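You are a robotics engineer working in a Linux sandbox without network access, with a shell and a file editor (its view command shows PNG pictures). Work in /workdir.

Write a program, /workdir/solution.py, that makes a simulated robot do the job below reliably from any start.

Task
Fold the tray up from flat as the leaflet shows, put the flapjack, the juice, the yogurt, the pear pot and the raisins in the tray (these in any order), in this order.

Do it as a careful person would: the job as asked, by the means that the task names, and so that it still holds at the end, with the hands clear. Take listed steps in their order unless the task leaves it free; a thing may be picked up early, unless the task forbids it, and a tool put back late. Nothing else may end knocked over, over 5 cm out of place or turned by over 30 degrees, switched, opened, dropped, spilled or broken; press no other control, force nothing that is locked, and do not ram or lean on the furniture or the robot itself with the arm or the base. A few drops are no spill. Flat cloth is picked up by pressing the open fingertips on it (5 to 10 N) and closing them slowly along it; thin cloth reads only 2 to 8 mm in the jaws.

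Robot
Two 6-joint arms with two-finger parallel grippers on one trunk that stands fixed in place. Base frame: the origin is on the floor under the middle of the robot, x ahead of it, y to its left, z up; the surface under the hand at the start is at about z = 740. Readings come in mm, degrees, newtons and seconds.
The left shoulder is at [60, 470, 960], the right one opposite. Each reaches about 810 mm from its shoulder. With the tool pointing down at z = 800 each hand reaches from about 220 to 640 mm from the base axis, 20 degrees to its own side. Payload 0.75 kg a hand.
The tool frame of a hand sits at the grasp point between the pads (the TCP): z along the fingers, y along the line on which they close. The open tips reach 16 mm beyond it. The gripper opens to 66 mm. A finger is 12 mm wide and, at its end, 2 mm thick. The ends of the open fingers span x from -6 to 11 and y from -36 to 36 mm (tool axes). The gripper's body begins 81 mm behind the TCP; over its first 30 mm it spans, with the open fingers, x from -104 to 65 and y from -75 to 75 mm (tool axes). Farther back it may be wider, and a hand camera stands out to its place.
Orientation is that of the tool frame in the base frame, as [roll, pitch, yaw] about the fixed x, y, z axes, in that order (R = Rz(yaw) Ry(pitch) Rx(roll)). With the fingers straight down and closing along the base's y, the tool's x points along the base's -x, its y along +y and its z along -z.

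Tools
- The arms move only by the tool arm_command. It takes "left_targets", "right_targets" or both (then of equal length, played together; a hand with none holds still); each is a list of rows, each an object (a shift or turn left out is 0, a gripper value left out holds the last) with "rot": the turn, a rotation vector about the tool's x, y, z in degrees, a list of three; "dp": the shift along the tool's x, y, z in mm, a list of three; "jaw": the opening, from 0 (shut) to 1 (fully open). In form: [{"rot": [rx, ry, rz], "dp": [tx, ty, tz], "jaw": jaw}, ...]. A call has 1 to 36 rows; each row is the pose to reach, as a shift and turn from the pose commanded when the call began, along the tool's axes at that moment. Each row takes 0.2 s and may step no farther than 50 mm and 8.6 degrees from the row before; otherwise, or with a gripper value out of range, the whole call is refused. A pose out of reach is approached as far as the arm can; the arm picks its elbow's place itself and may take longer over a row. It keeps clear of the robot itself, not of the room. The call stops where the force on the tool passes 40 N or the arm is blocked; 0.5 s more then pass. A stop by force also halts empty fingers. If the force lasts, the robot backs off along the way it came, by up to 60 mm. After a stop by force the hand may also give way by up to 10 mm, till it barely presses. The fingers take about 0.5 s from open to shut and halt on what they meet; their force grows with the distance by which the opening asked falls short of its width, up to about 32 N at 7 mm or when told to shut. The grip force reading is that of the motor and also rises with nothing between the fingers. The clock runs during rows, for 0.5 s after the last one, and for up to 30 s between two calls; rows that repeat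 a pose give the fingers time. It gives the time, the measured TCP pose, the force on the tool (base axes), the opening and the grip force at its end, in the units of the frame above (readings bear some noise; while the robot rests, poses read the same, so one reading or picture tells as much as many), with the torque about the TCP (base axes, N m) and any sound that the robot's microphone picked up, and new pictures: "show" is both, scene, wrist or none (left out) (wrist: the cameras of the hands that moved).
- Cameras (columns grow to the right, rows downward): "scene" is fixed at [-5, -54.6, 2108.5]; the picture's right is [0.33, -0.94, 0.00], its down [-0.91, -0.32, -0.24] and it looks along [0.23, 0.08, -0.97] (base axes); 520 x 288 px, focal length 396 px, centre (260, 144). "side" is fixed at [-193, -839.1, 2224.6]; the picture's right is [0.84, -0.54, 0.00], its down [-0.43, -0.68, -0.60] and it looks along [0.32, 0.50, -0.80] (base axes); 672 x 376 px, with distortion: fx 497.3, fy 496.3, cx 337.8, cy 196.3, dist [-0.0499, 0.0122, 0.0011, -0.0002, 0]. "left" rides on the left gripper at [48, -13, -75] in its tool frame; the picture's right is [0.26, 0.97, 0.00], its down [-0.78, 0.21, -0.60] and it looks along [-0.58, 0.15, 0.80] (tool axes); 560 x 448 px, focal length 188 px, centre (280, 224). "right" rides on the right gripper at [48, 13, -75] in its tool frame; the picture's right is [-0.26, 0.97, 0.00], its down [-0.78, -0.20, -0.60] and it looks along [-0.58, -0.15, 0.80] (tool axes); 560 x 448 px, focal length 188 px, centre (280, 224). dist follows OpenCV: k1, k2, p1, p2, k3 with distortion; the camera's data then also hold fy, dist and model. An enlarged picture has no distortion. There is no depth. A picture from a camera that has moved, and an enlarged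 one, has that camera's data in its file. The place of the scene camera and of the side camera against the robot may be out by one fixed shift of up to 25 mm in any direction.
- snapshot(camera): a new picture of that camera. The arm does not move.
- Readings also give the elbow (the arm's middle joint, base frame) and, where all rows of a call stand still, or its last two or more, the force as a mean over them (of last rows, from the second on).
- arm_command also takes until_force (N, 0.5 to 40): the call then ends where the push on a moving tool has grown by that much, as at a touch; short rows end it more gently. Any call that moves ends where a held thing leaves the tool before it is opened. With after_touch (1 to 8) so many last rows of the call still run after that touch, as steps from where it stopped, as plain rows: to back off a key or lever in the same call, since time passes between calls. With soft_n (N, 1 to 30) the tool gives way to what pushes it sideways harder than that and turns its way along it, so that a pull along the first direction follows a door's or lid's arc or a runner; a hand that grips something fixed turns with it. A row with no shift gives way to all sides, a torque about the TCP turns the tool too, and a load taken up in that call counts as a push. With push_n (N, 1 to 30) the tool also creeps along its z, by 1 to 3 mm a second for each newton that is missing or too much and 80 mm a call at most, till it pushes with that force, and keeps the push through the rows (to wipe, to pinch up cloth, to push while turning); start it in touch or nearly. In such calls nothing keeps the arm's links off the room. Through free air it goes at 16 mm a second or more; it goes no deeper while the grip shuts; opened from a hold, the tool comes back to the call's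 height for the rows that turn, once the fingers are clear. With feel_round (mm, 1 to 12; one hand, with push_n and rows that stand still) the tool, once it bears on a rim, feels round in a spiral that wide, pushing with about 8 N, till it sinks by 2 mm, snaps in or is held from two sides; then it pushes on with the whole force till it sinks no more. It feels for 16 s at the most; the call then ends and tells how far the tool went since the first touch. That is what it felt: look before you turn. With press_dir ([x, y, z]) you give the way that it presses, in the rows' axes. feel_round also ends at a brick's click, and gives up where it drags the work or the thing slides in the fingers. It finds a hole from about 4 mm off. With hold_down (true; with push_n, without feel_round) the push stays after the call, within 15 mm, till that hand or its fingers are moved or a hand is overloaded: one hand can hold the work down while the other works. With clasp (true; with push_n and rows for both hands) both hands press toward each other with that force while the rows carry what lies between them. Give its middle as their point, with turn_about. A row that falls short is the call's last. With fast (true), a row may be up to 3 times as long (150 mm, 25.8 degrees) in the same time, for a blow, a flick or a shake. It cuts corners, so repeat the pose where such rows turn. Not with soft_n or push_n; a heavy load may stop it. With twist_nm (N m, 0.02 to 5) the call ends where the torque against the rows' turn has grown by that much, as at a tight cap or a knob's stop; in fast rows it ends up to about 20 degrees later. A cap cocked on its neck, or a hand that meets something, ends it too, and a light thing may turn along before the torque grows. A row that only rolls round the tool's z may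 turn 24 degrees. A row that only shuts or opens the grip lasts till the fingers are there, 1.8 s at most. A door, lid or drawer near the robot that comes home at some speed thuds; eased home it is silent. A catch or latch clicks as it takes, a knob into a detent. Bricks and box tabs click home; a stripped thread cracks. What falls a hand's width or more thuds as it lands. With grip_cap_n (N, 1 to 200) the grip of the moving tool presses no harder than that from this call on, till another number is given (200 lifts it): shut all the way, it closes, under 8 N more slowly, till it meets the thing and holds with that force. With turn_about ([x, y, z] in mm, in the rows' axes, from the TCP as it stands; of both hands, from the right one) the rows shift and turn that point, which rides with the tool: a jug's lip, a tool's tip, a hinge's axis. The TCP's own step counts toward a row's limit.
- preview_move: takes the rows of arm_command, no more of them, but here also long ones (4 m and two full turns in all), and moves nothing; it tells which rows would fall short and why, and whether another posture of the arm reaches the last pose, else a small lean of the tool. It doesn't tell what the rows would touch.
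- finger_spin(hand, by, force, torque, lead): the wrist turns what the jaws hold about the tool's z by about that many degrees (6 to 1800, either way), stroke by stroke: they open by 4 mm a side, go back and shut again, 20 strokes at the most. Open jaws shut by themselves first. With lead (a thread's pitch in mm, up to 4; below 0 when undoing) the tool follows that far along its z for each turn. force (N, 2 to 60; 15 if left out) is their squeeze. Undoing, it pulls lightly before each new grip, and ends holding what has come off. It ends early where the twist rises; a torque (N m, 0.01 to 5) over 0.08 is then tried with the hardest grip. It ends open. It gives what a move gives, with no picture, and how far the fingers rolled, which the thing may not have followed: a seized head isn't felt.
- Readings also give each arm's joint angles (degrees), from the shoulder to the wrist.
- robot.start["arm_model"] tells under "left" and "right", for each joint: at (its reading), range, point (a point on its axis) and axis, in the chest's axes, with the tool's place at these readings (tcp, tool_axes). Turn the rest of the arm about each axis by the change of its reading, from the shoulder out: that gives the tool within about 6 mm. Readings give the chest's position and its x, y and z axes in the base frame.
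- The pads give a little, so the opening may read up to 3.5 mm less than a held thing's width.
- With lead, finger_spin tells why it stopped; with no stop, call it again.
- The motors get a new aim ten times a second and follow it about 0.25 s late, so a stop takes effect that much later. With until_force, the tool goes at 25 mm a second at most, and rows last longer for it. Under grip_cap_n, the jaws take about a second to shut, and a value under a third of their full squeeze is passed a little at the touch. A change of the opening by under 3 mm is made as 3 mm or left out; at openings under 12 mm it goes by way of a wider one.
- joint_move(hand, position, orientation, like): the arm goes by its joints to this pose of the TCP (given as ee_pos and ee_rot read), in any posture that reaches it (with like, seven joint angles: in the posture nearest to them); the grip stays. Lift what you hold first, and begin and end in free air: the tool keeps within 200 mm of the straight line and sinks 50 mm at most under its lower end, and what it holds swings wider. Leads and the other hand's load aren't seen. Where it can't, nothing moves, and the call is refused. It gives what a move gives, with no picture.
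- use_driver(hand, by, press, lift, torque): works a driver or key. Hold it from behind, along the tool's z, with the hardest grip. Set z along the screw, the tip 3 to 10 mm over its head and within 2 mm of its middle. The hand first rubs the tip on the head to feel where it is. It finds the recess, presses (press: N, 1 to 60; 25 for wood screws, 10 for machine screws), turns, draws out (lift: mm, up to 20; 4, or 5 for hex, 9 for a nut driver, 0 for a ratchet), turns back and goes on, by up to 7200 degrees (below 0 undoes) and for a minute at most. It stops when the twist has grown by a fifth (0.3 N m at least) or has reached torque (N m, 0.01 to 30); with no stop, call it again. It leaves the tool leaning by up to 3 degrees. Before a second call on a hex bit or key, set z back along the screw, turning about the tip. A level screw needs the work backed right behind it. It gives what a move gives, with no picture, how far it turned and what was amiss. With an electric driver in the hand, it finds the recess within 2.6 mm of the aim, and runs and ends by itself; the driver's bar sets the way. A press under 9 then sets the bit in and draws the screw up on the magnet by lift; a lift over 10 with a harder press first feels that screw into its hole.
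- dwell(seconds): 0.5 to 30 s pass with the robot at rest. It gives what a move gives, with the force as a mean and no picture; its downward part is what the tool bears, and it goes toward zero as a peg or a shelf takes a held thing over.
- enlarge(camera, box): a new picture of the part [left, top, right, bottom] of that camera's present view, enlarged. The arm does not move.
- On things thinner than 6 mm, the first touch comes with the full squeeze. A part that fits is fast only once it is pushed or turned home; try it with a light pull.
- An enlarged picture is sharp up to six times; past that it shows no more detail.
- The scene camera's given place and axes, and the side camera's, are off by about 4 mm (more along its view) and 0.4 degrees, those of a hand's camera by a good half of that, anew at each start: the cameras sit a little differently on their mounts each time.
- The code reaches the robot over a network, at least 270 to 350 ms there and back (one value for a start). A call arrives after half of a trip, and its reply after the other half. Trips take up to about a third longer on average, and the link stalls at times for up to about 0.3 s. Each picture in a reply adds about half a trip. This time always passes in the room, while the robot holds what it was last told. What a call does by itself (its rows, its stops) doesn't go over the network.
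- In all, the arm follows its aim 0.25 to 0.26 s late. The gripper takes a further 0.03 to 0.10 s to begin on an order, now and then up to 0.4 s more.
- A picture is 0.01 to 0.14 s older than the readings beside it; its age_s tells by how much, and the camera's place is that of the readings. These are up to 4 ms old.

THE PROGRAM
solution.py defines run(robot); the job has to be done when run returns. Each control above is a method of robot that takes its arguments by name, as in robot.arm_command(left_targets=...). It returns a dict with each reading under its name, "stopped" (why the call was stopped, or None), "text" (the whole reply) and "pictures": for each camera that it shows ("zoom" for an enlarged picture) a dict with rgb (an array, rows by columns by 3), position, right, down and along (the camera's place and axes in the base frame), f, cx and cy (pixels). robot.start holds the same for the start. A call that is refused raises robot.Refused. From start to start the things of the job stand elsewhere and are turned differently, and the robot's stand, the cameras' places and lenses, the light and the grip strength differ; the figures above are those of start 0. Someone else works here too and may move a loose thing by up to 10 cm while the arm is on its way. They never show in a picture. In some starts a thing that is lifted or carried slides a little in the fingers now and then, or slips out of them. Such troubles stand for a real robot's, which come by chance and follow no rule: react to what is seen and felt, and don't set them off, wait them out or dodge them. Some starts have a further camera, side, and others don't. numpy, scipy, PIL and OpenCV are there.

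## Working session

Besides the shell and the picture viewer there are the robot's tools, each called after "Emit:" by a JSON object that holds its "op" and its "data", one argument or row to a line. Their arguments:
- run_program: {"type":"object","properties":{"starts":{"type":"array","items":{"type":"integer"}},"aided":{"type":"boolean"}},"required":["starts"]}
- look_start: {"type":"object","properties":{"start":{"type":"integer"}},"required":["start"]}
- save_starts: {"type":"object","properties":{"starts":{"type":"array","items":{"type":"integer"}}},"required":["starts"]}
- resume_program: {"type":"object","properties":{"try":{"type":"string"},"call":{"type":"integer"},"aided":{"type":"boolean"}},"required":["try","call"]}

Start 0 reads:
t: 0.0
left_ee_pos: [339.5, 102.2, 1047.1]
left_ee_rot: [179.3, -0.5, 179.9]
left_ft_force: [-0.8, -0.2, -0.9]
left_wrist_torque: [-0.02, -0.02, -0.01]
left_grip_width: 66.0
left_finger_force: 0.1
left_joint angles: [52.8, 21.7, 0.0, 62.5, 0.0, 96.7, 52.6]
left_elbow: [161.2, 338.0, 1217.1]
right_ee_pos: [382.1, -168.8, 986.2]
right_ee_rot: [-179.4, -0.6, -179.9]
right_ft_force: [0.6, 0.2, -0.1]
right_wrist_torque: [0.02, -0.01, 0.01]
right_grip_width: 66.0
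right_finger_force: 0.1
right_joint angles: [43.1, 17.6, 0.0, 80.5, 0.0, 82.8, 42.9]
right_elbow: [167.1, -369.0, 1227.9]
chest position: [-0.1, -0.1, 959.9]
chest axes: [[1.0, -0.0001, 0.0], [0.0001, 1.0, 0.0], [0.0, 0.0, 1.0]]
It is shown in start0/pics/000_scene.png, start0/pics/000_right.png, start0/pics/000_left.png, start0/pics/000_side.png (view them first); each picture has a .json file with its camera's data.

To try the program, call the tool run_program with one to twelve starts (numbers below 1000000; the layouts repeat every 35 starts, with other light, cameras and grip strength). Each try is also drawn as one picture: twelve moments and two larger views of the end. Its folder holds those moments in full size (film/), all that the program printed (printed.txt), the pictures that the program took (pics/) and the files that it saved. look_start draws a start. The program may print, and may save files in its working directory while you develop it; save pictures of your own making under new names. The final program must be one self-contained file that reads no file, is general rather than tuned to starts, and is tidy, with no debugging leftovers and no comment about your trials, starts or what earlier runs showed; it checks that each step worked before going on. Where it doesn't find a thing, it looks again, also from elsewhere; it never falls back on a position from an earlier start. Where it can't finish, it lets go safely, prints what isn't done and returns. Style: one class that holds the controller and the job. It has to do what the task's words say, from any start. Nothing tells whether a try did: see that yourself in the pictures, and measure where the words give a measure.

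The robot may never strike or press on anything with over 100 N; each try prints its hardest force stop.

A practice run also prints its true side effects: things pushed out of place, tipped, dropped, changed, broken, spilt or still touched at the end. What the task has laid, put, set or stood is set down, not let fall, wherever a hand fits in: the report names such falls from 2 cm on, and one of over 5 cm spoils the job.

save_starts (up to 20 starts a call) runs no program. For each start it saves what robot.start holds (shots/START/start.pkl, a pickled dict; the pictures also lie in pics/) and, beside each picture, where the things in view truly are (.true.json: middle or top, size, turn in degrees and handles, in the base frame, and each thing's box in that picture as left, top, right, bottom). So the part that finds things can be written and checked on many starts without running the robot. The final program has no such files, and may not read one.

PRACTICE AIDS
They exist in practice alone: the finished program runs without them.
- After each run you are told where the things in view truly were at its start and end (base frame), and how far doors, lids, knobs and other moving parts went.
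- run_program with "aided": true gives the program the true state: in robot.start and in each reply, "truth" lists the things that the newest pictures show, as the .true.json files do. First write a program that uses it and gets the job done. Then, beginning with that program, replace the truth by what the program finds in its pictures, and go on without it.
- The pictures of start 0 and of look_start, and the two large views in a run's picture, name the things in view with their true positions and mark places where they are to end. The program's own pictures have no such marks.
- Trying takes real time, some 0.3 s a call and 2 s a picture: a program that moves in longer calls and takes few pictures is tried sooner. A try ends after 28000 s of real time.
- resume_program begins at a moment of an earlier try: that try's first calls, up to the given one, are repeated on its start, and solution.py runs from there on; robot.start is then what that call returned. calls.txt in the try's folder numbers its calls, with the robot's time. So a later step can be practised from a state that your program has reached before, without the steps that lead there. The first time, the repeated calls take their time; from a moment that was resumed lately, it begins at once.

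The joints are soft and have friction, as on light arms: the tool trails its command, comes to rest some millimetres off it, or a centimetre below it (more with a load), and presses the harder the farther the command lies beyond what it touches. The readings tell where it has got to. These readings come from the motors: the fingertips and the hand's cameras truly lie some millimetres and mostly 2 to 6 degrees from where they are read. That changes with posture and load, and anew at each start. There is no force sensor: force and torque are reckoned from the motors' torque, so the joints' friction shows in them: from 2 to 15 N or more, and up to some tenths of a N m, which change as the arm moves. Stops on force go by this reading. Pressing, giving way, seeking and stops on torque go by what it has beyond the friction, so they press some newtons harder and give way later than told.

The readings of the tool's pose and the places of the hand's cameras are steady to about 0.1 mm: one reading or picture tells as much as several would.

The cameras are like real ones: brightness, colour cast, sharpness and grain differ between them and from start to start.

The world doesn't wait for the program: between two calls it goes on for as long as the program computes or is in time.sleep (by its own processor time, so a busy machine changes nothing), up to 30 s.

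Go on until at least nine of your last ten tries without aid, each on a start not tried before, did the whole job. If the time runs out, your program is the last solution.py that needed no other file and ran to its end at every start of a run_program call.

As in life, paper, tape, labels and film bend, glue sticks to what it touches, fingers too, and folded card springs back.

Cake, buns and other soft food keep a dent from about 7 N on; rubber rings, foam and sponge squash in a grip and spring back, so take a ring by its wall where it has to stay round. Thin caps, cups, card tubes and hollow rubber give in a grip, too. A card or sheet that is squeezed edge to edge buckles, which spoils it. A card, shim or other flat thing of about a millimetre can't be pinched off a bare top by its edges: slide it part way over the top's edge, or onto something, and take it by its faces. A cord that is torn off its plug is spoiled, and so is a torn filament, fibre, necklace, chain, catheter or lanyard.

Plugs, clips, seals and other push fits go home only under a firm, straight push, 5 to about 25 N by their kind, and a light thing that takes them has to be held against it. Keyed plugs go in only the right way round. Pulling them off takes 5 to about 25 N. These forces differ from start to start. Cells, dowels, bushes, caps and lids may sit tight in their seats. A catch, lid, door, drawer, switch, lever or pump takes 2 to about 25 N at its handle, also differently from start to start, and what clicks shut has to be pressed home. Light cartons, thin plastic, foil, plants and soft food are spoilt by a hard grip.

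```bash
cd /workdir; ls -laR . | head -60; for f in start0/pics/*.json; do echo $f; cat $f; echo; done; nproc; python3 -V; pip list 2>/dev/null
```

```text
.:
total 16
drwxr-xr-x  4 agent agent 4096 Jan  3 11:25 .
drwxr-xr-x 22 root  root  4096 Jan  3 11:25 ..
drwxr-xr-x  2 agent agent 4096 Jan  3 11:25 pics
drwxr-xr-x  3 agent agent 4096 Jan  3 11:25 start0

./pics:
total 8
drwxr-xr-x 2 agent agent 4096 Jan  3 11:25 .
drwxr-xr-x 4 agent agent 4096 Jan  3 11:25 ..

./start0:
total 12
drwxr-xr-x 3 agent agent 4096 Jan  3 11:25 .
drwxr-xr-x 4 agent agent 4096 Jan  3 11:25 ..
drwxr-xr-x 2 agent agent 4096 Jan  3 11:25 pics

./start0/pics:
total 1432
drwxr-xr-x 2 agent agent   4096 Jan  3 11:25 .
drwxr-xr-x 3 agent agent   4096 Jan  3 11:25 ..
-rw-r--r-- 1 agent agent    191 Jan  1  1970 000_left.json
-rw-r--r-- 1 agent agent 357542 Jan  1  1970 000_left.png
-rw-r--r-- 1 agent agent    198 Jan  1  1970 000_right.json
-rw-r--r-- 1 agent agent 402697 Jan  1  1970 000_right.png
-rw-r--r-- 1 agent agent    193 Jan  1  1970 000_scene.json
-rw-r--r-- 1 agent agent 263176 Jan  1  1970 000_scene.png
-rw-r--r-- 1 agent agent    276 Jan  1  1970 000_side.json
-rw-r--r-- 1 agent agent 408979 Jan  1  1970 000_side.png
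start0/pics/000_left.json
{"position": [292.6, 88.8, 1121.9], "right": [-0.2545, 0.967, 0.017], "down": [0.7813, 0.1951, 0.5929], "along": [0.57, 0.1641, -0.8051], "f": 188.5, "cx": 280.0, "cy": 224.0, "age_s": 0.026}
start0/pics/000_right.json
{"position": [334.4, -156.2, 1062.0], "right": [0.2539, 0.9671, -0.0113], "down": [0.7822, -0.1985, 0.5905], "along": [0.5689, -0.1588, -0.807], "f": 188.5, "cx": 280.0, "cy": 224.0, "age_s": 0.053}
start0/pics/000_scene.json
{"position": [-5.0, -54.6, 2108.5], "right": [0.3322, -0.9432, 0.0], "down": [-0.9149, -0.3223, -0.2432], "along": [0.2294, 0.0808, -0.97], "f": 395.6, "cx": 260.0, "cy": 144.0, "age_s": 0.032}
start0/pics/000_side.json
{"position": [-193.0, -839.1, 2224.6], "right": [0.8448, -0.535, 0.0], "down": [-0.4298, -0.6787, -0.5955], "along": [0.3186, 0.5031, -0.8033], "f": 497.3, "cx": 337.8, "cy": 196.3, "fy": 496.3, "dist": [-0.0499, 0.0122, 0.0011, -0.0002, 0], "model": "radial", "age_s": 0.045}
2
Python 3.13.15
```

View /workdir/start0/pics/000_scene.png

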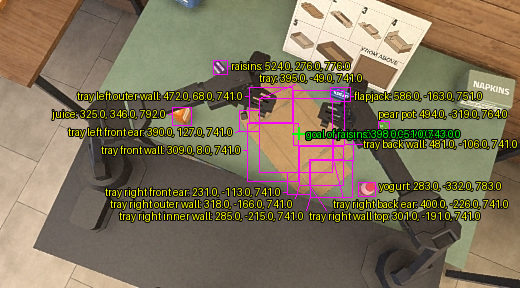

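View /workdir/start0/pics/000_right.png

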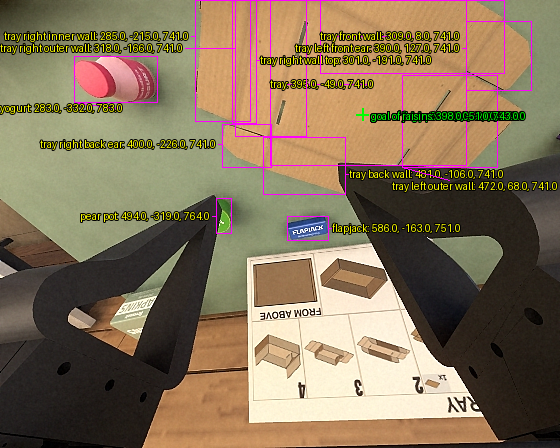

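View /workdir/start0/pics/000_left.png

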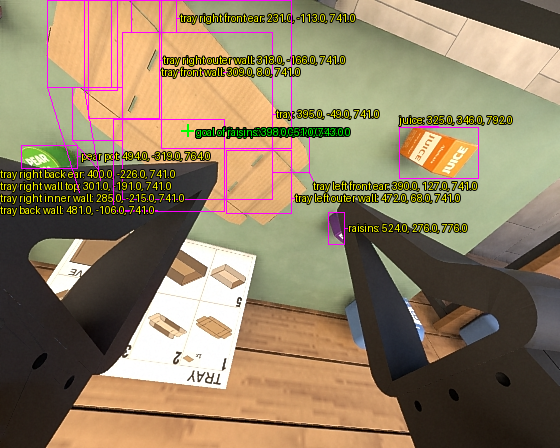

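View /workdir/start0/pics/000_side.png

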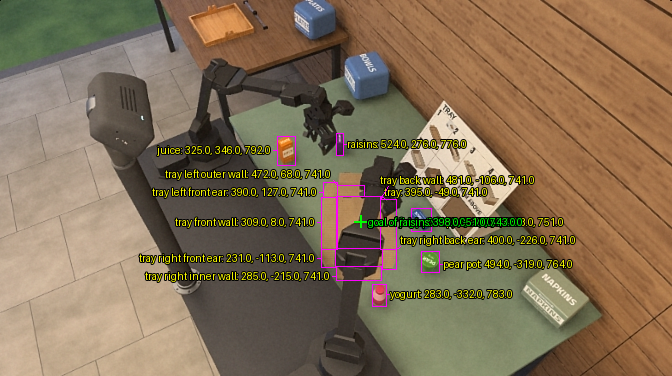

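Emit:
{"op": "save_starts", "data": {
  "starts": [0,1,2,3,4,5,6,7,8,9,10,11,12,13,14,15,16,17,18,19]
}}

```text
shots/0: start.pkl, pics/000_scene.true.json, pics/000_right.true.json, pics/000_left.true.json, pics/000_side.true.json
shots/1: start.pkl, pics/000_scene.true.json, pics/000_right.true.json, pics/000_left.true.json, pics/000_side.true.json
shots/2: start.pkl, pics/000_scene.true.json, pics/000_right.true.json, pics/000_left.true.json, pics/000_side.true.json
shots/3: start.pkl, pics/000_scene.true.json, pics/000_right.true.json, pics/000_left.true.json, pics/000_side.true.json
shots/4: start.pkl, pics/000_scene.true.json, pics/000_right.true.json, pics/000_left.true.json, pics/000_side.true.json
shots/5: start.pkl, pics/000_scene.true.json, pics/000_right.true.json, pics/000_left.true.json, pics/000_side.true.json
shots/6: start.pkl, pics/000_scene.true.json, pics/000_right.true.json, pics/000_left.true.json, pics/000_side.true.json
shots/7: start.pkl, pics/000_scene.true.json, pics/000_right.true.json, pics/000_left.true.json, pics/000_side.true.json
shots/8: start.pkl, pics/000_scene.true.json, pics/000_right.true.json, pics/000_left.true.json, pics/000_side.true.json
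shots/9: start.pkl, pics/000_scene.true.json, pics/000_right.true.json, pics/000_left.true.json, pics/000_side.true.json
shots/10: start.pkl, pics/000_scene.true.json, pics/000_right.true.json, pics/000_left.true.json, pics/000_side.true.json
shots/11: start.pkl, pics/000_scene.true.json, pics/000_right.true.json, pics/000_left.true.json, pics/000_side.true.json
shots/12: start.pkl, pics/000_scene.true.json, pics/000_right.true.json, pics/000_left.true.json, pics/000_side.true.json
shots/13: start.pkl, pics/000_scene.true.json, pics/000_right.true.json, pics/000_left.true.json, pics/000_side.true.json
shots/14: start.pkl, pics/000_scene.true.json, pics/000_right.true.json, pics/000_left.true.json, pics/000_side.true.json
shots/15: start.pkl, pics/000_scene.true.json, pics/000_right.true.json, pics/000_left.true.json, pics/000_side.true.json
shots/16: start.pkl, pics/000_scene.true.json, pics/000_right.true.json, pics/000_left.true.json, pics/000_side.true.json
shots/17: start.pkl, pics/000_scene.true.json, pics/000_right.true.json, pics/000_left.true.json, pics/000_side.true.json
shots/18: start.pkl, pics/000_scene.true.json, pics/000_right.true.json, pics/000_left.true.json, pics/000_side.true.json
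shots/19: start.pkl, pics/000_scene.true.json, pics/000_right.true.json, pics/000_left.true.json, pics/000_side.true.json
```

Emit:
{"op": "save_starts", "data": {
  "starts": [20,21,22,23,24,25,26,27,28,29,30,31,32,33,34]
}}

```text
shots/20: start.pkl, pics/000_scene.true.json, pics/000_right.true.json, pics/000_left.true.json, pics/000_side.true.json
shots/21: start.pkl, pics/000_scene.true.json, pics/000_right.true.json, pics/000_left.true.json, pics/000_side.true.json
shots/22: start.pkl, pics/000_scene.true.json, pics/000_right.true.json, pics/000_left.true.json, pics/000_side.true.json
shots/23: start.pkl, pics/000_scene.true.json, pics/000_right.true.json, pics/000_left.true.json, pics/000_side.true.json
shots/24: start.pkl, pics/000_scene.true.json, pics/000_right.true.json, pics/000_left.true.json, pics/000_side.true.json
shots/25: start.pkl, pics/000_scene.true.json, pics/000_right.true.json, pics/000_left.true.json, pics/000_side.true.json
shots/26: start.pkl, pics/000_scene.true.json, pics/000_right.true.json, pics/000_left.true.json, pics/000_side.true.json
shots/27: start.pkl, pics/000_scene.true.json, pics/000_right.true.json, pics/000_left.true.json, pics/000_side.true.json
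shots/28: start.pkl, pics/000_scene.true.json, pics/000_right.true.json, pics/000_left.true.json, pics/000_side.true.json
shots/29: start.pkl, pics/000_scene.true.json, pics/000_right.true.json, pics/000_left.true.json, pics/000_side.true.json
shots/30: start.pkl, pics/000_scene.true.json, pics/000_right.true.json, pics/000_left.true.json, pics/000_side.true.json
shots/31: start.pkl, pics/000_scene.true.json, pics/000_right.true.json, pics/000_left.true.json, pics/000_side.true.json
shots/32: start.pkl, pics/000_scene.true.json, pics/000_right.true.json, pics/000_left.true.json, pics/000_side.true.json
shots/33: start.pkl, pics/000_scene.true.json, pics/000_right.true.json, pics/000_left.true.json, pics/000_side.true.json
shots/34: start.pkl, pics/000_scene.true.json, pics/000_right.true.json, pics/000_left.true.json, pics/000_side.true.json
```

```bash
cd /workdir; ls -R shots/0; cat shots/0/pics/000_scene.true.json; echo; python3 -c "
import pickle,numpy as np
s=pickle.load(open('shots/0/start.pkl','rb'))
for k,v in s.items():
    if k=='pictures':
        for c,p in v.items(): print(c,{kk:(vv.shape if hasattr(vv,'shape') else vv) for kk,vv in p.items()})
    else: print(k,repr(v))
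"; python3 -c "
import sys,pkgutil
print([m.name for m in pkgutil.iter_modules() if 'site-packages' in str(m.module_finder)])"; free -g
```

```text
shots/0:
pics
start.pkl

shots/0/pics:
000_left.json
000_left.png
000_left.true.json
000_right.json
000_right.png
000_right.true.json
000_scene.json
000_scene.png
000_scene.true.json
000_side.json
000_side.png
000_side.true.json
{"time_s": 0.0, "things": [{"name": "tray", "centre": [395.0, -49.0, 741.0], "size": [226.0, 153.0, 3.0], "yaw": -124.0, "tilt": 0, "foot_top_z": [740.0, 743.0], "box": [259, 98, 332, 172]}, {"name": "flapjack", "centre": [586.0, -163.0, 751.0], "size": [80.0, 36.0, 22.0], "yaw": 88.0, "tilt": 0, "foot_top_z": [740.0, 762.0], "box": [330, 87, 350, 101]}, {"name": "tray inside", "top": [398.0, -51.0, 743.0], "size": [182.0, 126.0], "yaw": -124.0}, {"name": "juice", "centre": [325.0, 346.0, 792.0], "size": [48.0, 38.0, 105.0], "yaw": 179.0, "tilt": 0, "foot_top_z": [740.0, 845.0], "box": [172, 107, 191, 125]}, {"name": "yogurt", "centre": [283.0, -332.0, 783.0], "size": [42.0, 42.0, 86.0], "yaw": 152.0, "tilt": 0, "foot_top_z": [740.0, 826.0], "box": [358, 182, 375, 196]}, {"name": "pear pot", "centre": [494.0, -319.0, 764.0], "size": [56.0, 56.0, 48.0], "yaw": 117.0, "tilt": 0, "foot_top_z": [740.0, 788.0], "box": [378, 121, 389, 135]}, {"name": "raisins", "centre": [524.0, 276.0, 776.0], "size": [52.0, 24.0, 72.0], "yaw": 59.0, "tilt": 0, "foot_top_z": [740.0, 812.0], "box": [213, 60, 227, 74]}, {"name": "tray right back ear", "centre": [400.0, -226.0, 741.0], "handles": [[380.0, -249.0, 741.0]], "moves": "turns", "axis": [-0.83, 0.55, 0.0], "pivot": [421.0, -198.0, 741.0], "now": 0.0, "shut_open": [90.0, 0.0], "box": [333, 137, 353, 160]}, {"name": "tray right outer wall", "centre": [318.0, -166.0,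 741.0], "moves": "turns", "axis": [-0.83, 0.55, 0.0], "pivot": [333.0, -144.0, 741.0], "now": 0.0, "shut_open": [90.0, 0.0], "box": [299, 146, 343, 185]}, {"name": "tray right wall top", "centre": [301.0, -191.0, 741.0], "moves": "turns", "axis": [-0.83, 0.55, 0.0], "pivot": [303.0, -188.0, 741.0], "now": 0.0, "shut_open": [90.0, 0.0], "box": [309, 159, 343, 185]}, {"name": "tray right inner wall", "centre": [285.0, -215.0, 741.0], "handles": [[275.0, -230.0, 741.0]], "moves": "turns", "axis": [-0.83, 0.55, 0.0], "pivot": [300.0, -193.0, 741.0], "now": 0.0, "shut_open": [90.0, 0.0], "box": [310, 160, 352, 197]}, {"name": "tray back wall", "centre": [481.0, -106.0, 741.0], "moves": "turns", "axis": [-0.55, -0.83, 0.0], "pivot": [459.0, -91.0, 741.0], "now": 0.0, "shut_open": [90.0, 0.0], "box": [293, 90, 344, 145]}, {"name": "tray right front ear", "centre": [231.0, -113.0, 741.0], "handles": [[217.0, -141.0, 741.0]], "moves": "turns", "axis": [-0.83, 0.55, 0.0], "pivot": [248.0, -84.0, 741.0], "now": 0.0, "shut_open": [90.0, 0.0], "box": [287, 172, 310, 194]}, {"name": "tray front wall", "centre": [309.0, 8.0, 741.0], "moves": "turns", "axis": [0.55, 0.83, 0.0], "pivot": [331.0, -7.0, 741.0], "now": 0.0, "shut_open": [90.0, 0.0], "box": [247, 123, 298, 181]}, {"name": "tray left front ear", "centre": [390.0, 127.0, 741.0], "handles": [[410.0, 150.0, 741.0]], "moves": "turns", "axis": [0.83, -0.55, 0.0], "pivot": [369.0, 100.0, 741.0], "now": 0.0, "shut_open": [90.0, 0.0], "box": [239, 110, 259, 131]}, {"name": "tray left outer wall", "centre": [472.0, 68.0, 741.0], "moves": "turns", "axis": [0.83, -0.55, 0.0], "pivot": [458.0, 45.0, 741.0], "now": 0.0, "shut_open": [90.0, 0.0], "box": [249, 87, 292, 122]}]}
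stopped None
text 't: 0.0\nleft_ee_pos: [339.5, 102.2, 1047.1]\nleft_ee_rot: [179.3, -0.5, 179.9]\nleft_ft_force: [-0.8, -0.2, -0.9]\nleft_wrist_torque: [-0.02, -0.02, -0.01]\nleft_grip_width: 66.0\nleft_finger_force: 0.1\nleft_joint angles: [52.8, 21.7, 0.0, 62.5, 0.0, 96.7, 52.6]\nleft_elbow: [161.2, 338.0, 1217.1]\nright_ee_pos: [382.1, -168.8, 986.2]\nright_ee_rot: [-179.4, -0.6, -179.9]\nright_ft_force: [0.6, 0.2, -0.1]\nright_wrist_torque: [0.02, -0.01, 0.01]\nright_grip_width: 66.0\nright_finger_force: 0.1\nright_joint angles: [43.1, 17.6, 0.0, 80.5, 0.0, 82.8, 42.9]\nright_elbow: [167.1, -369.0, 1227.9]\nchest position: [-0.1, -0.1, 959.9]\nchest axes: [[1.0, -0.0001, 0.0], [0.0001, 1.0, 0.0], [0.0, 0.0, 1.0]]'
t 0.0
left_ee_pos [339.5, 102.2, 1047.1]
left_ee_rot [179.3, -0.5, 179.9]
left_ft_force [-0.8, -0.2, -0.9]
left_wrist_torque [-0.02, -0.02, -0.01]
left_grip_width 66.0
left_finger_force 0.1
left_joint angles [52.8, 21.7, 0.0, 62.5, 0.0, 96.7, 52.6]
left_elbow [161.2, 338.0, 1217.1]
right_ee_pos [382.1, -168.8, 986.2]
right_ee_rot [-179.4, -0.6, -179.9]
right_ft_force [0.6, 0.2, -0.1]
right_wrist_torque [0.02, -0.01, 0.01]
right_grip_width 66.0
right_finger_force 0.1
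right_joint angles [43.1, 17.6, 0.0, 80.5, 0.0, 82.8, 42.9]
right_elbow [167.1, -369.0, 1227.9]
chest position [-0.1, -0.1, 959.9]
chest axes [[1.0, -0.0001, 0.0], [0.0001, 1.0, 0.0], [0.0, 0.0, 1.0]]
scene {'position': (3,), 'right': (3,), 'down': (3,), 'along': (3,), 'f': 395.6, 'cx': 260.0, 'cy': 144.0, 'age_s': 0.032, 'rgb': (288, 520, 3)}
right {'position': (3,), 'right': (3,), 'down': (3,), 'along': (3,), 'f': 188.5, 'cx': 280.0, 'cy': 224.0, 'age_s': 0.053, 'rgb': (448, 560, 3)}
left {'position': (3,), 'right': (3,), 'down': (3,), 'along': (3,), 'f': 188.5, 'cx': 280.0, 'cy': 224.0, 'age_s': 0.026, 'rgb': (448, 560, 3)}
side {'position': (3,), 'right': (3,), 'down': (3,), 'along': (3,), 'f': 497.3, 'cx': 337.8, 'cy': 196.3, 'fy': 496.3, 'dist': (5,), 'model': 'radial', 'age_s': 0.045, 'rgb': (376, 672, 3)}
arm_model {'left': {'at': [52.76, 21.73, 0.0, 62.5, -0.01, 96.69, 52.64], 'range': [[-175.0, 175.0], [-104.0, 70.0], [0.0, 0.0], [2.0, 178.0], [-175.0, 175.0], [-105.0, 126.0], [-175.0, 175.0]], 'point': [[60.0, 470.0, -48.1], [60.0, 470.0, 0.0], [60.0, 470.0, 0.0], [160.7, 337.5, 256.6], [281.1, 179.1, 276.7], [341.3, 99.9, 286.8], [340.3, 101.3, 182.0]], 'axis': [[0.0, 0.0, -1.0], [0.7961, 0.6051, 0.0], [0.0, 0.0, 0.0], [0.7961, 0.6051, 0.0], [-0.6021, 0.7921, -0.1004], [0.7961, 0.6051, 0.0001], [0.0097, -0.013, 0.9999]], 'slides': [False, False, False, False, False, False, False], 'tcp': [339.4, 102.5, 87.0], 'tool_axes': [[-1.0, 0.0013, 0.0089], [0.0014, 0.9999, 0.0129], [-0.0089, 0.013, -0.9999]]}, 'right': {'at': [43.11, 17.56, 0.0, 80.53, -0.03, 82.82, 42.94], 'range': [[-175.0, 175.0], [-104.0, 70.0], [0.0, 0.0], [2.0, 178.0], [-175.0, 175.0], [-105.0, 126.0], [-175.0, 175.0]], 'point': [[60.0, -470.0, -48.0], [60.0, -470.0, 0.0], [60.0, -470.0, 0.0], [167.5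, -369.4, 268.1], [312.1, -234.0, 239.9], [384.4, -166.4, 225.9], [383.2, -167.6, 121.2]], 'axis': [[0.0, 0.0, 1.0], [-0.6834, 0.7301, 0.0], [0.0, 0.0, 0.0], [-0.6834, 0.7301, 0.0], [0.7228, 0.6766, -0.1406], [-0.6834, 0.73, -0.0005], [-0.0112, -0.0112, -0.9999]], 'slides': [False, False, False, False, False, False, False], 'tcp': [382.2, -168.6, 26.2], 'tool_axes': [[-0.9999, -0.0021, 0.0104], [-0.0022, 0.9999, -0.0111], [-0.0104, -0.0112, -0.9999]]}}
['OpenGL', 'PIL', 'absl', 'etils', 'fsspec', 'glfw', 'importlib_resources', 'mujoco', 'numpy', 'scipy', 'typing_extensions', 'zipp']
               total        used        free      shared  buff/cache   available
Mem:               3           0           3           0           0           3
Swap:              0           0           0
```

View /workdir/v/m0.png

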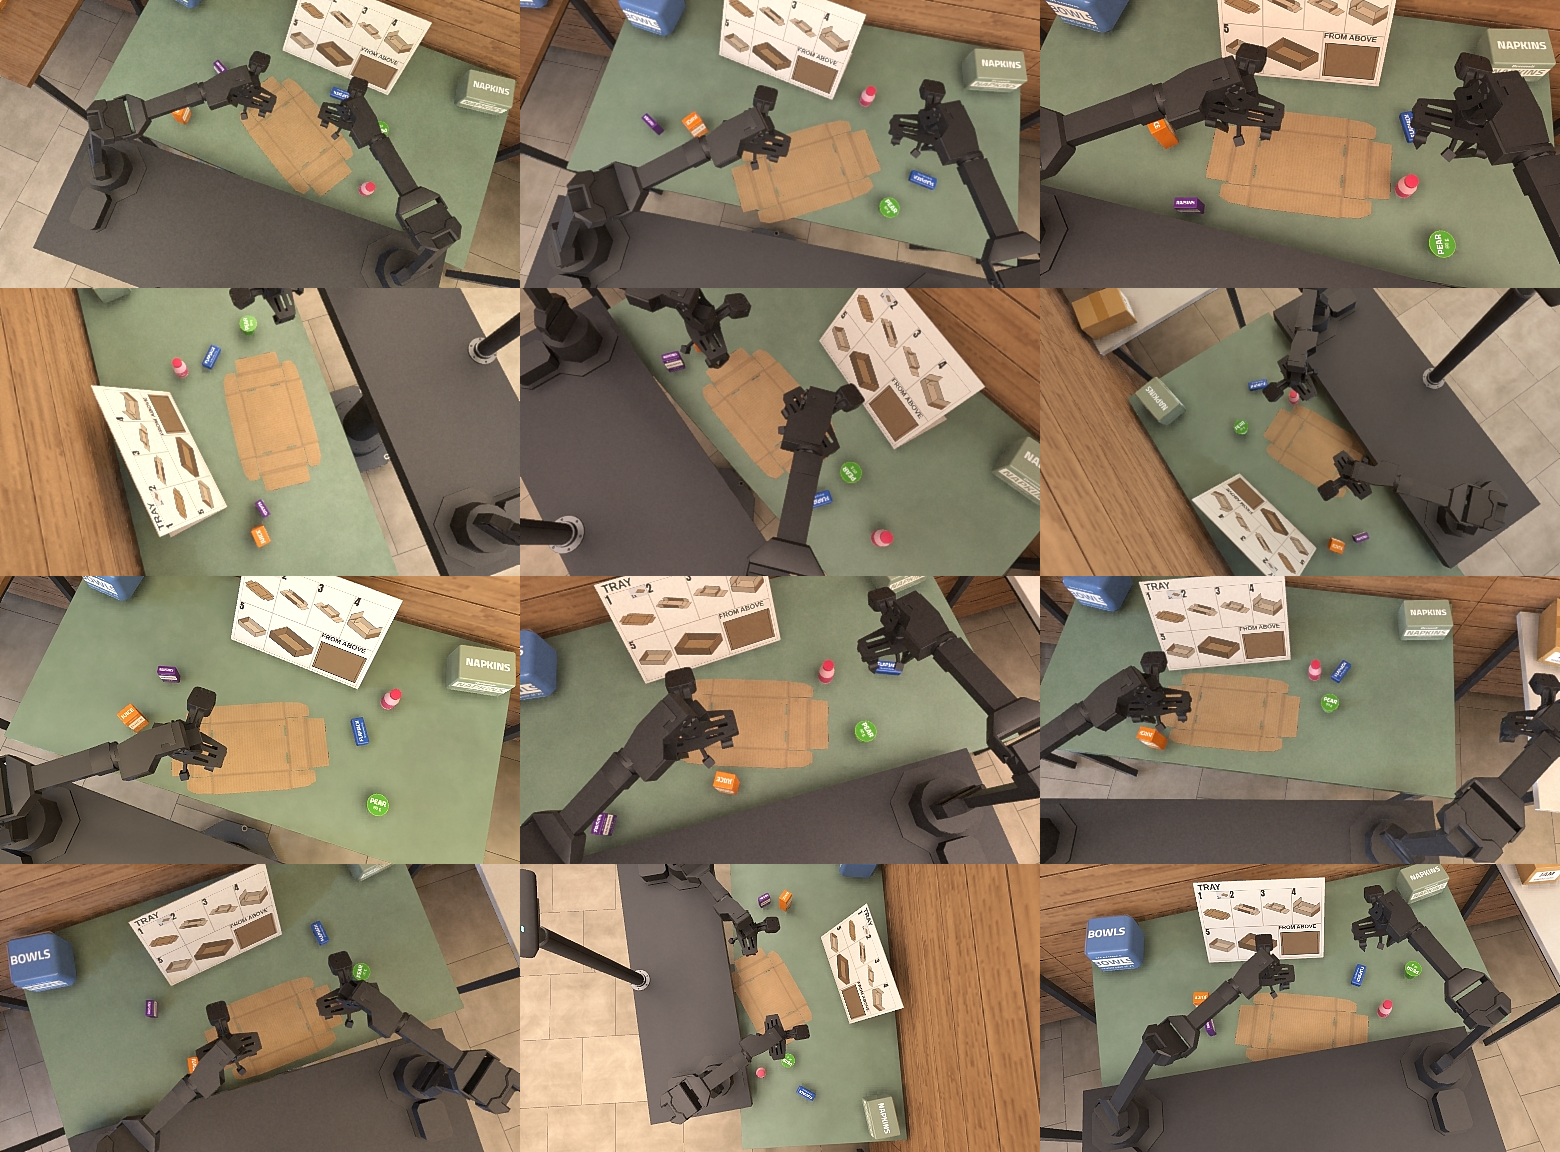

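```bash
cd /workdir; cat > tools_truth.py <<'E'
import json,glob,numpy as np,pickle
def truth(i):
    d={}
    for f in glob.glob(f'shots/{i}/pics/*.true.json'):
        for t in json.load(open(f))['things']: d[t['name']]=t
    return d
if __name__=='__main__':
  for i in range(35):
    d=truth(i); s=pickle.load(open(f'shots/{i}/start.pkl','rb'))
    t=d['tray']
    print(i,'tray',t['centre'],t['size'],t['yaw'],'|',' '.join(f"{n[:4]}({d[n]['centre'][0]:.0f},{d[n]['centre'][1]:.0f},{d[n]['yaw']:.0f})" if n in d else n+'?' for n in ['flapjack','juice','yogurt','pear pot','raisins']), list(s['pictures']), np.round(s['pictures']['scene']['position']), s['pictures']['scene']['f'])
  print(sorted({n for i in range(35) for n in truth(i)}))
  for n in ['flapjack','juice','yogurt','pear pot','raisins','tray inside']:
    print(n,{tuple(truth(i)[n]['size']) for i in range(35) if n in truth(i)})
E
python3 tools_truth.py
cat > solution.py <<'E'
import numpy as np
def run(robot):
    for box in ([180,0,380,120],[170,10,270,80],[240,20,340,90],[190,0,290,60],[260,0,360,60],[200,110,380,230]):
        r=robot.enlarge(camera='scene',box=box)
        print(r['text'], r['pictures']['zoom']['rgb'].shape, {k:v for k,v in r['pictures']['zoom'].items() if k!='rgb'})
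E
```

```text
0 tray [395.0, -49.0, 741.0] [226.0, 153.0, 3.0] -124.0 | flap(586,-163,88) juic(325,346,179) yogu(283,-332,152) pear(494,-319,117) rais(524,276,59) ['scene', 'right', 'left', 'side'] [  -5.  -55. 2108.] 395.6
1 tray [399.0, -75.0, 741.0] [226.0, 153.0, 3.0] -62.0 | flap(432,-434,78) juic(460,288,140) yogu(666,-229,173) pear(323,-331,-133) rais(444,427,57) ['scene', 'right', 'left', 'side'] [ 155.  -31. 1831.] 349.6
2 tray [395.0, -61.0, 741.0] [226.0, 153.0, 3.0] 97.0 | flap(547,-313,25) juic(374,277,-137) yogu(382,-321,-11) pear(268,-413,18) rais(218,156,-76) ['scene', 'right', 'left', 'side'] [  88. -132. 1687.] 393.7
3 tray [478.0, -33.0, 741.0] [226.0, 153.0, 3.0] 85.0 | flap(598,-297,-132) juic(630,300,-84) yogu(706,-280,161) pear(446,-354,-98) rais(599,230,-77) ['scene', 'right', 'left', 'side'] [ 618.  223. 1889.] 357.7
4 tray [399.0, 8.0, 741.0] [226.0, 153.0, 3.0] -87.0 | flap(351,-295,160) juic(362,314,-126) yogu(421,-471,13) pear(466,-293,93) rais(253,297,-20) ['scene', 'right', 'left', 'side'] [ 208. -333. 1707.] 342.8
5 tray [327.0, -17.0, 741.0] [226.0, 153.0, 3.0] 116.0 | flap(391,-387,-19) juic(474,324,-51) yogu(297,-251,-6) pear(543,-258,-171) rais(379,352,166) ['scene', 'right', 'left', 'side'] [ 508.  142. 2131.] 340.0
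6 tray [443.0, 39.0, 741.0] [226.0, 153.0, 3.0] 114.0 | flap(592,-248,30) juic(400,371,-29) yogu(706,-302,65) pear(402,-343,-86) rais(562,336,-74) ['scene', 'right', 'left', 'side'] [ 232.  -69. 1896.] 395.6
7 tray [423.0, -91.0, 741.0] [226.0, 153.0, 3.0] 72.0 | flap(472,-526,-112) juic(259,2,63) yogu(494,-342,45) pear(297,-388,-168) rais(246,323,156) ['scene', 'right', 'left', 'side'] [  83.  -88. 1775.] 380.3
8 tray [475.0, -3.0, 741.0] [226.0, 153.0, 3.0] -95.0 | flap(619,-372,-35) juic(363,219,77) yogu(607,-282,-3) pear(489,-328,-107) rais(471,314,115) ['scene', 'right', 'left', 'side'] [  62. -237. 1845.] 351.5
9 tray [331.0, -100.0, 741.0] [226.0, 153.0, 3.0] 95.0 | flap(598,-344,9) juic(283,174,173) yogu(336,-348,49) pear(424,-430,-29) rais(500,271,-16) ['scene', 'right', 'left', 'side'] [ 264.  -26. 2097.] 395.6
10 tray [332.0, -153.0, 741.0] [226.0, 153.0, 3.0] -71.0 | flap(410,-604,141) juic(473,258,-134) yogu(235,-479,126) pear(358,-448,140) rais(380,284,-159) ['scene', 'right', 'left', 'side'] [ 338. -357. 2183.] 316.5
11 tray [281.0, -92.0, 741.0] [226.0, 153.0, 3.0] -105.0 | flap(446,-327,150) juic(417,224,81) yogu(295,-381,-62) pear(423,-514,51) rais(338,216,-173) ['scene', 'right', 'left', 'side'] [-110.  -13. 2058.] 395.6
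12 tray [372.0, -11.0, 741.0] [226.0, 153.0, 3.0] -86.0 | flap(521,-274,59) juic(460,353,61) yogu(543,-3,-131) pear(437,-279,-81) rais(302,339,8) ['scene', 'right', 'left', 'side'] [ 193.  -90. 1754.] 369.3
13 tray [483.0, -32.0, 741.0] [226.0, 153.0, 3.0] -88.0 | flap(406,-369,130) juic(372,257,19) yogu(612,-283,-141) pear(333,-54,161) rais(631,182,12) ['scene', 'right', 'left', 'side'] [ 505.  -55. 1777.] 242.3
14 tray [407.0, -75.0, 741.0] [226.0, 153.0, 3.0] 75.0 | flap(542,-423,-111) juic(407,271,146) yogu(424,-357,31) pear(505,-327,62) rais(335,229,23) ['scene', 'right', 'left', 'side'] [ 591.    0. 1744.] 365.5
15 tray [326.0, -91.0, 741.0] [226.0, 153.0, 3.0] -94.0 | flap(516,-149,-21) juic(393,282,-75) yogu(266,-418,-125) pear(388,-432,-44) rais(208,176,-131) ['scene', 'right', 'left', 'side'] [  13. -131. 1753.] 306.1
16 tray [460.0, -167.0, 741.0] [226.0, 153.0, 3.0] -96.0 | flap(638,-347,40) juic(474,314,172) yogu(616,-134,-76) pear(311,-385,154) rais(559,127,62) ['scene', 'right', 'left', 'side'] [ 151.   62. 1748.] 395.6
17 tray [372.0, -16.0, 741.0] [226.0, 153.0, 3.0] 71.0 | flap(545,-374,-80) juic(459,252,32) yogu(430,-411,13) pear(311,-308,85) rais(232,223,-48) ['scene', 'right', 'left', 'side'] [ -13. -106. 2032.] 395.6
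18 tray [297.0, -120.0, 741.0] [226.0, 153.0, 3.0] -60.0 | flap(319,-422,-154) juic(482,217,-105) yogu(421,-480,32) pear(525,-228,-6) rais(518,18,20) ['scene', 'right', 'left', 'side'] [ 172. -228. 1719.] 230.5
19 tray [448.0, -37.0, 741.0] [226.0, 153.0, 3.0] -94.0 | flap(368,-350,151) juic(297,285,-144) yogu(599,-158,28) pear(498,-467,61) rais(263,116,47) ['scene', 'right', 'left', 'side'] [ 296. -359. 1753.] 305.0
20 tray [442.0, -29.0, 741.0] [226.0, 153.0, 3.0] -75.0 | flap(656,-207,21) juic(299,339,-116) yogu(344,-278,60) pear(607,-385,50) rais(501,314,-119) ['scene', 'right', 'left', 'side'] [  94. -406. 1860.] 324.7
21 tray [495.0, 23.0, 741.0] [226.0, 153.0, 3.0] -75.0 | flap(654,-282,-169) juic(393,293,-29) yogu(574,-377,99) pear(435,-371,51) rais(492,333,133) ['scene', 'right', 'left', 'side'] [ 284. -221. 1754.] 266.7
22 tray [353.0, -89.0, 741.0] [226.0, 153.0, 3.0] -91.0 | flap(492,-375,-85) juic(315,308,17) yogu(609,-227,-33) pear(291,-379,122) rais(599,-131,11) ['scene', 'right', 'left', 'side'] [ 232.  -70. 1779.] 310.6
23 tray [402.0, -79.0, 741.0] [226.0, 153.0, 3.0] 139.0 | flap(542,-415,174) juic(473,291,-93) yogu(330,-370,-162) pear(334,-514,-144) rais(327,307,113) ['scene', 'right', 'left', 'side'] [  73.  -79. 2103.] 395.6
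24 tray [436.0, -202.0, 741.0] [226.0, 153.0, 3.0] -90.0 | flap(611,-512,-115) juic(348,199,-65) yogu(592,-320,-169) pear(277,-439,44) rais(339,90,-152) ['scene', 'right', 'left', 'side'] [ 136. -114. 1762.] 395.6
25 tray [432.0, -184.0, 741.0] [226.0, 153.0, 3.0] -74.0 | flap(586,-434,-108) juic(438,199,-11) yogu(535,-538,129) pear(388,-462,-121) rais(361,227,111) ['scene', 'right', 'left', 'side'] [ 112. -331. 2055.] 395.6
26 tray [312.0, 46.0, 741.0] [226.0, 153.0, 3.0] 121.0 | flap(462,-390,-115) juic(256,324,-117) yogu(373,-301,-154) pear(247,-363,123) rais(468,292,138) ['scene', 'right', 'left', 'side'] [ 106.   44. 1736.] 358.1
27 tray [409.0, -243.0, 741.0] [226.0, 153.0, 3.0] -57.0 | flap(380,-602,102) juic(230,170,-96) yogu(260,-460,-173) pear(370,-457,58) rais(356,271,121) ['scene', 'right', 'left', 'side'] [ 132. -220. 1816.] 299.5
28 tray [427.0, -76.0, 741.0] [226.0, 153.0, 3.0] -98.0 | flap(416,-440,-109) juic(307,143,-55) yogu(473,-553,-52) pear(626,-411,-124) rais(410,251,-27) ['scene', 'right', 'left', 'side'] [  92. -465. 2041.] 395.6
29 tray [452.0, -85.0, 741.0] [226.0, 153.0, 3.0] -84.0 | flap(586,-369,67) juic(607,260,30) yogu(689,-225,-146) pear(366,-298,-88) rais(362,374,109) ['scene', 'right', 'left', 'side'] [ 203. -105. 1800.] 346.1
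30 tray [378.0, -102.0, 741.0] [226.0, 153.0, 3.0] -129.0 | flap(543,-347,-123) juic(311,243,73) yogu(369,-400,2) pear(284,-362,47) rais(397,166,-141) ['scene', 'right', 'left', 'side'] [  39. -141. 1729.] 310.5
31 tray [396.0, -55.0, 741.0] [226.0, 153.0, 3.0] -91.0 | flap(475,-439,65) juic(430,334,59) yogu(352,-473,-104) pear(301,-353,-169) rais(366,260,171) ['scene', 'right', 'left', 'side'] [ 166. -151. 1779.] 275.1
32 tray [285.0, -130.0, 741.0] [226.0, 153.0, 3.0] -73.0 | flap(539,-403,31) juic(392,244,32) yogu(213,-368,-95) pear(288,-408,90) rais(526,3,-126) ['scene', 'right', 'left', 'side'] [ 201.  126. 1900.] 390.7
33 tray [290.0, 9.0, 741.0] [226.0, 153.0, 3.0] -99.0 | flap(495,-312,-114) juic(513,278,46) yogu(227,-267,-60) pear(569,-149,41) rais(398,282,-75) ['scene', 'right', 'left', 'side'] [  69.   -8. 1723.] 298.4
34 tray [351.0, -39.0, 741.0] [226.0, 153.0, 3.0] 74.0 | flap(409,-350,-175) juic(550,323,-14) yogu(509,-356,-141) pear(501,-273,12) rais(483,254,94) ['scene', 'right', 'left', 'side'] [  71.   -8. 2068.] 395.6
['disposables pack', 'flapjack', 'juice', 'leaflet', 'pear pot', 'raisins', 'tray', 'tray back wall', 'tray front wall', 'tray inside', 'tray left back ear', 'tray left front ear', 'tray left inner wall', 'tray left outer wall', 'tray left wall top', 'tray right back ear', 'tray right front ear', 'tray right inner wall', 'tray right outer wall', 'tray right wall top', 'yogurt']
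flapjack {(80.0, 36.0, 22.0)}
juice {(48.0, 38.0, 105.0)}
yogurt {(42.0, 42.0, 86.0)}
pear pot {(56.0, 56.0, 48.0)}
raisins {(52.0, 24.0, 72.0)}
tray inside {(182.0, 126.0)}
```

Emit:
{"op": "run_program", "data": {
  "starts": [1]
}}

```text
start 1: the program ran to its end; ended at 3 s after 6 calls; force stops 0; side effects: none; picture: runs/003_start1/film.png
truly, at the start (base frame, mm): tray middle [399.0, -75.0, 741.0], turned -62.0 degrees; flapjack middle [432.0, -434.0, 751.0], turned 78.0 degrees; tray inside top [403.0, -73.0, 743.0], turned -62.0 degrees; juice middle [460.0, 288.0, 792.0], turned 140.0 degrees; yogurt middle [666.0, -229.0, 783.0], turned 173.0 degrees; pear pot middle [323.0, -331.0, 764.0], turned -133.0 degrees; raisins middle [444.0, 427.0, 776.0], turned 57.0 degrees; tray right inner wall middle [492.0, -251.0, 741.0], turned to 0.0 degrees (shut 90.0, open 0.0); tray right wall top middle [478.0, -225.0, 741.0], turned to 0.0 degrees (shut 90.0, open 0.0); tray right front ear middle [376.0, -250.0, 741.0], turned to 0.0 degrees (shut 90.0, open 0.0); tray right outer wall middle [464.0, -198.0, 741.0], turned to 0.0 degrees (shut 90.0, open 0.0); tray left outer wall middle [334.0, 49.0, 741.0], turned to 0.0 degrees (shut 90.0, open 0.0); tray left wall top middle [320.0, 76.0, 741.0], turned to 0.0 degrees (shut 90.0, open 0.0); tray left inner wall middle [306.0, 102.0, 741.0], turned to 0.0 degrees (shut 90.0, open 0.0); tray left back ear middle [422.0, 101.0, 741.0], turned to 0.0 degrees (shut 90.0, open 0.0); tray left front ear middle [242.0, 6.0, 741.0], turned to 0.0 degrees (shut 90.0, open 0.0)
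truly, at the end (base frame, mm): tray middle [399.0, -75.0, 741.0], turned -62.0 degrees; flapjack middle [432.0, -434.0, 751.0], turned 78.0 degrees; tray inside top [403.0, -73.0, 743.0], turned -62.0 degrees; juice middle [460.0, 288.0, 792.0], turned 140.0 degrees; yogurt middle [666.0, -229.0, 783.0], turned 173.0 degrees; pear pot middle [323.0, -331.0, 764.0], turned -133.0 degrees; raisins middle [444.0, 427.0, 776.0], turned 57.0 degrees; tray right inner wall middle [492.0, -251.0, 741.0], turned to 0.0 degrees (shut 90.0, open 0.0); tray right wall top middle [478.0, -225.0, 741.0], turned to 0.0 degrees (shut 90.0, open 0.0); tray right front ear middle [376.0, -250.0, 741.0], turned to 0.0 degrees (shut 90.0, open 0.0); tray right outer wall middle [464.0, -198.0, 741.0], turned to 0.0 degrees (shut 90.0, open 0.0); tray left outer wall middle [334.0, 49.0, 741.0], turned to 0.0 degrees (shut 90.0, open 0.0); tray left wall top middle [320.0, 76.0, 741.0], turned to 0.0 degrees (shut 90.0, open 0.0); tray left inner wall middle [306.0, 102.0, 741.0], turned to 0.0 degrees (shut 90.0, open 0.0); tray left back ear middle [422.0, 101.0, 741.0], turned to 0.0 degrees (shut 90.0, open 0.0); tray left front ear middle [242.0, 6.0, 741.0], turned to 0.0 degrees (shut 90.0, open 0.0)
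truly, parts that move: tray right inner wall turns from 90 (shut) to 0 (open) degrees: 0 at the start, 0 to 0 on the way, 0 at the end; tray right wall top turns from 90 (shut) to 0 (open) degrees: 0 at the start, 0 to 0 on the way, 0 at the end; tray right front ear turns from 90 (shut) to 0 (open) degrees: 0 at the start, 0 to 0 on the way, 0 at the end; tray right outer wall turns from 90 (shut) to 0 (open) degrees: 0 at the start, 0 to 0 on the way, 0 at the end; tray left outer wall turns from 90 (shut) to 0 (open) degrees: 0 at the start, 0 to 0 on the way, 0 at the end; tray left wall top turns from 90 (shut) to 0 (open) degrees: 0 at the start, 0 to 0 on the way, 0 at the end; tray left inner wall turns from 90 (shut) to 0 (open) degrees: 0 at the start, 0 to 0 on the way, 0 at the end; tray left back ear turns from 90 (shut) to 0 (open) degrees: 0 at the start, 0 to 0 on the way, 0 at the end
2.40 times; it has an f, cx and cy of its own (288, 520, 3) {'position': array([ 154.8,  -30.7, 1831.3]), 'right': array([ 0.1878, -0.9822,  0.    ]), 'down': array([-0.9414, -0.18  , -0.2854]), 'along': array([ 0.2803,  0.0536, -0.9584]), 'f': 839.1, 'cx': 212.0, 'cy': 345.6, 'age_s': 0.041}
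4.11 times; it has an f, cx and cy of its own (288, 520, 3) {'position': array([ 154.8,  -30.7, 1831.3]), 'right': array([ 0.1878, -0.9822,  0.    ]), 'down': array([-0.9414, -0.18  , -0.2854]), 'along': array([ 0.2803,  0.0536, -0.9584]), 'f': 1438.5, 'cx': 424.6, 'cy': 551.3, 'age_s': 0.039}
4.11 times; it has an f, cx and cy of its own (288, 520, 3) {'position': array([ 154.8,  -30.7, 1831.3]), 'right': array([ 0.1878, -0.9822,  0.    ]), 'down': array([-0.9414, -0.18  , -0.2854]), 'along': array([ 0.2803,  0.0536, -0.9584]), 'f': 1438.5, 'cx': 136.6, 'cy': 510.2, 'age_s': 0.027}
4.80 times; it has an f, cx and cy of its own (288, 520, 3) {'position': array([ 154.8,  -30.7, 1831.3]), 'right': array([ 0.1878, -0.9822,  0.    ]), 'down': array([-0.9414, -0.18  , -0.2854]), 'along': array([ 0.2803,  0.0536, -0.9584]), 'f': 1678.2, 'cx': 356.0, 'cy': 691.2, 'age_s': 0.016}
4.80 times; it has an f, cx and cy of its own (288, 520, 3) {'position': array([ 154.8,  -30.7, 1831.3]), 'right': array([ 0.1878, -0.9822,  0.    ]), 'down': array([-0.9414, -0.18  , -0.2854]), 'along': array([ 0.2803,  0.0536, -0.9584]), 'f': 1678.2, 'cx': 20.0, 'cy': 691.2, 'age_s': 0.014}
2.40 times; it has an f, cx and cy of its own (288, 520, 3) {'position': array([ 154.8,  -30.7, 1831.3]), 'right': array([ 0.1878, -0.9822,  0.    ]), 'down': array([-0.9414, -0.18  , -0.2854]), 'along': array([ 0.2803,  0.0536, -0.9584]), 'f': 839.1, 'cx': 188.0, 'cy': 81.6, 'age_s': 0.046}
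```

```bash
cd /workdir; ls -R runs/003_start1; cat runs/003_start1/calls.txt; python3 -c "
from PIL import Image
import glob
fs=sorted(glob.glob('runs/003_start1/pics/*zoom*.png'))
print(fs)
ims=[Image.open(f).resize((780,432),Image.LANCZOS) for f in fs]
W=Image.new('RGB',(780*2,432*3))
for i,m in enumerate(ims): W.paste(m,((i%2)*780,(i//2)*432))
W.save('v/m1.png')
"
```

```text
runs/003_start1:
calls.txt
film
film.png
pics
printed.txt
solution.py

runs/003_start1/film:
00_0s.png
01_0s.png
02_0s.png
03_0s.png
04_0s.png
05_0s.png
06_3s.png
07_3s.png
08_3s.png
09_3s.png
10_3s.png
11_3s.png

runs/003_start1/pics:
000_left.json
000_left.png
000_right.json
000_right.png
000_scene.json
000_scene.png
000_side.json
000_side.png
001_zoom.json
001_zoom.png
002_zoom.json
002_zoom.png
003_zoom.json
003_zoom.png
004_zoom.json
004_zoom.png
005_zoom.json
005_zoom.png
006_zoom.json
006_zoom.png
1 0.2 s enlarge
2 0.8 s enlarge
3 1.4 s enlarge
4 1.9 s enlarge
5 2.4 s enlarge
6 2.9 s enlarge
['runs/003_start1/pics/001_zoom.png', 'runs/003_start1/pics/002_zoom.png', 'runs/003_start1/pics/003_zoom.png', 'runs/003_start1/pics/004_zoom.png', 'runs/003_start1/pics/005_zoom.png', 'runs/003_start1/pics/006_zoom.png']
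```

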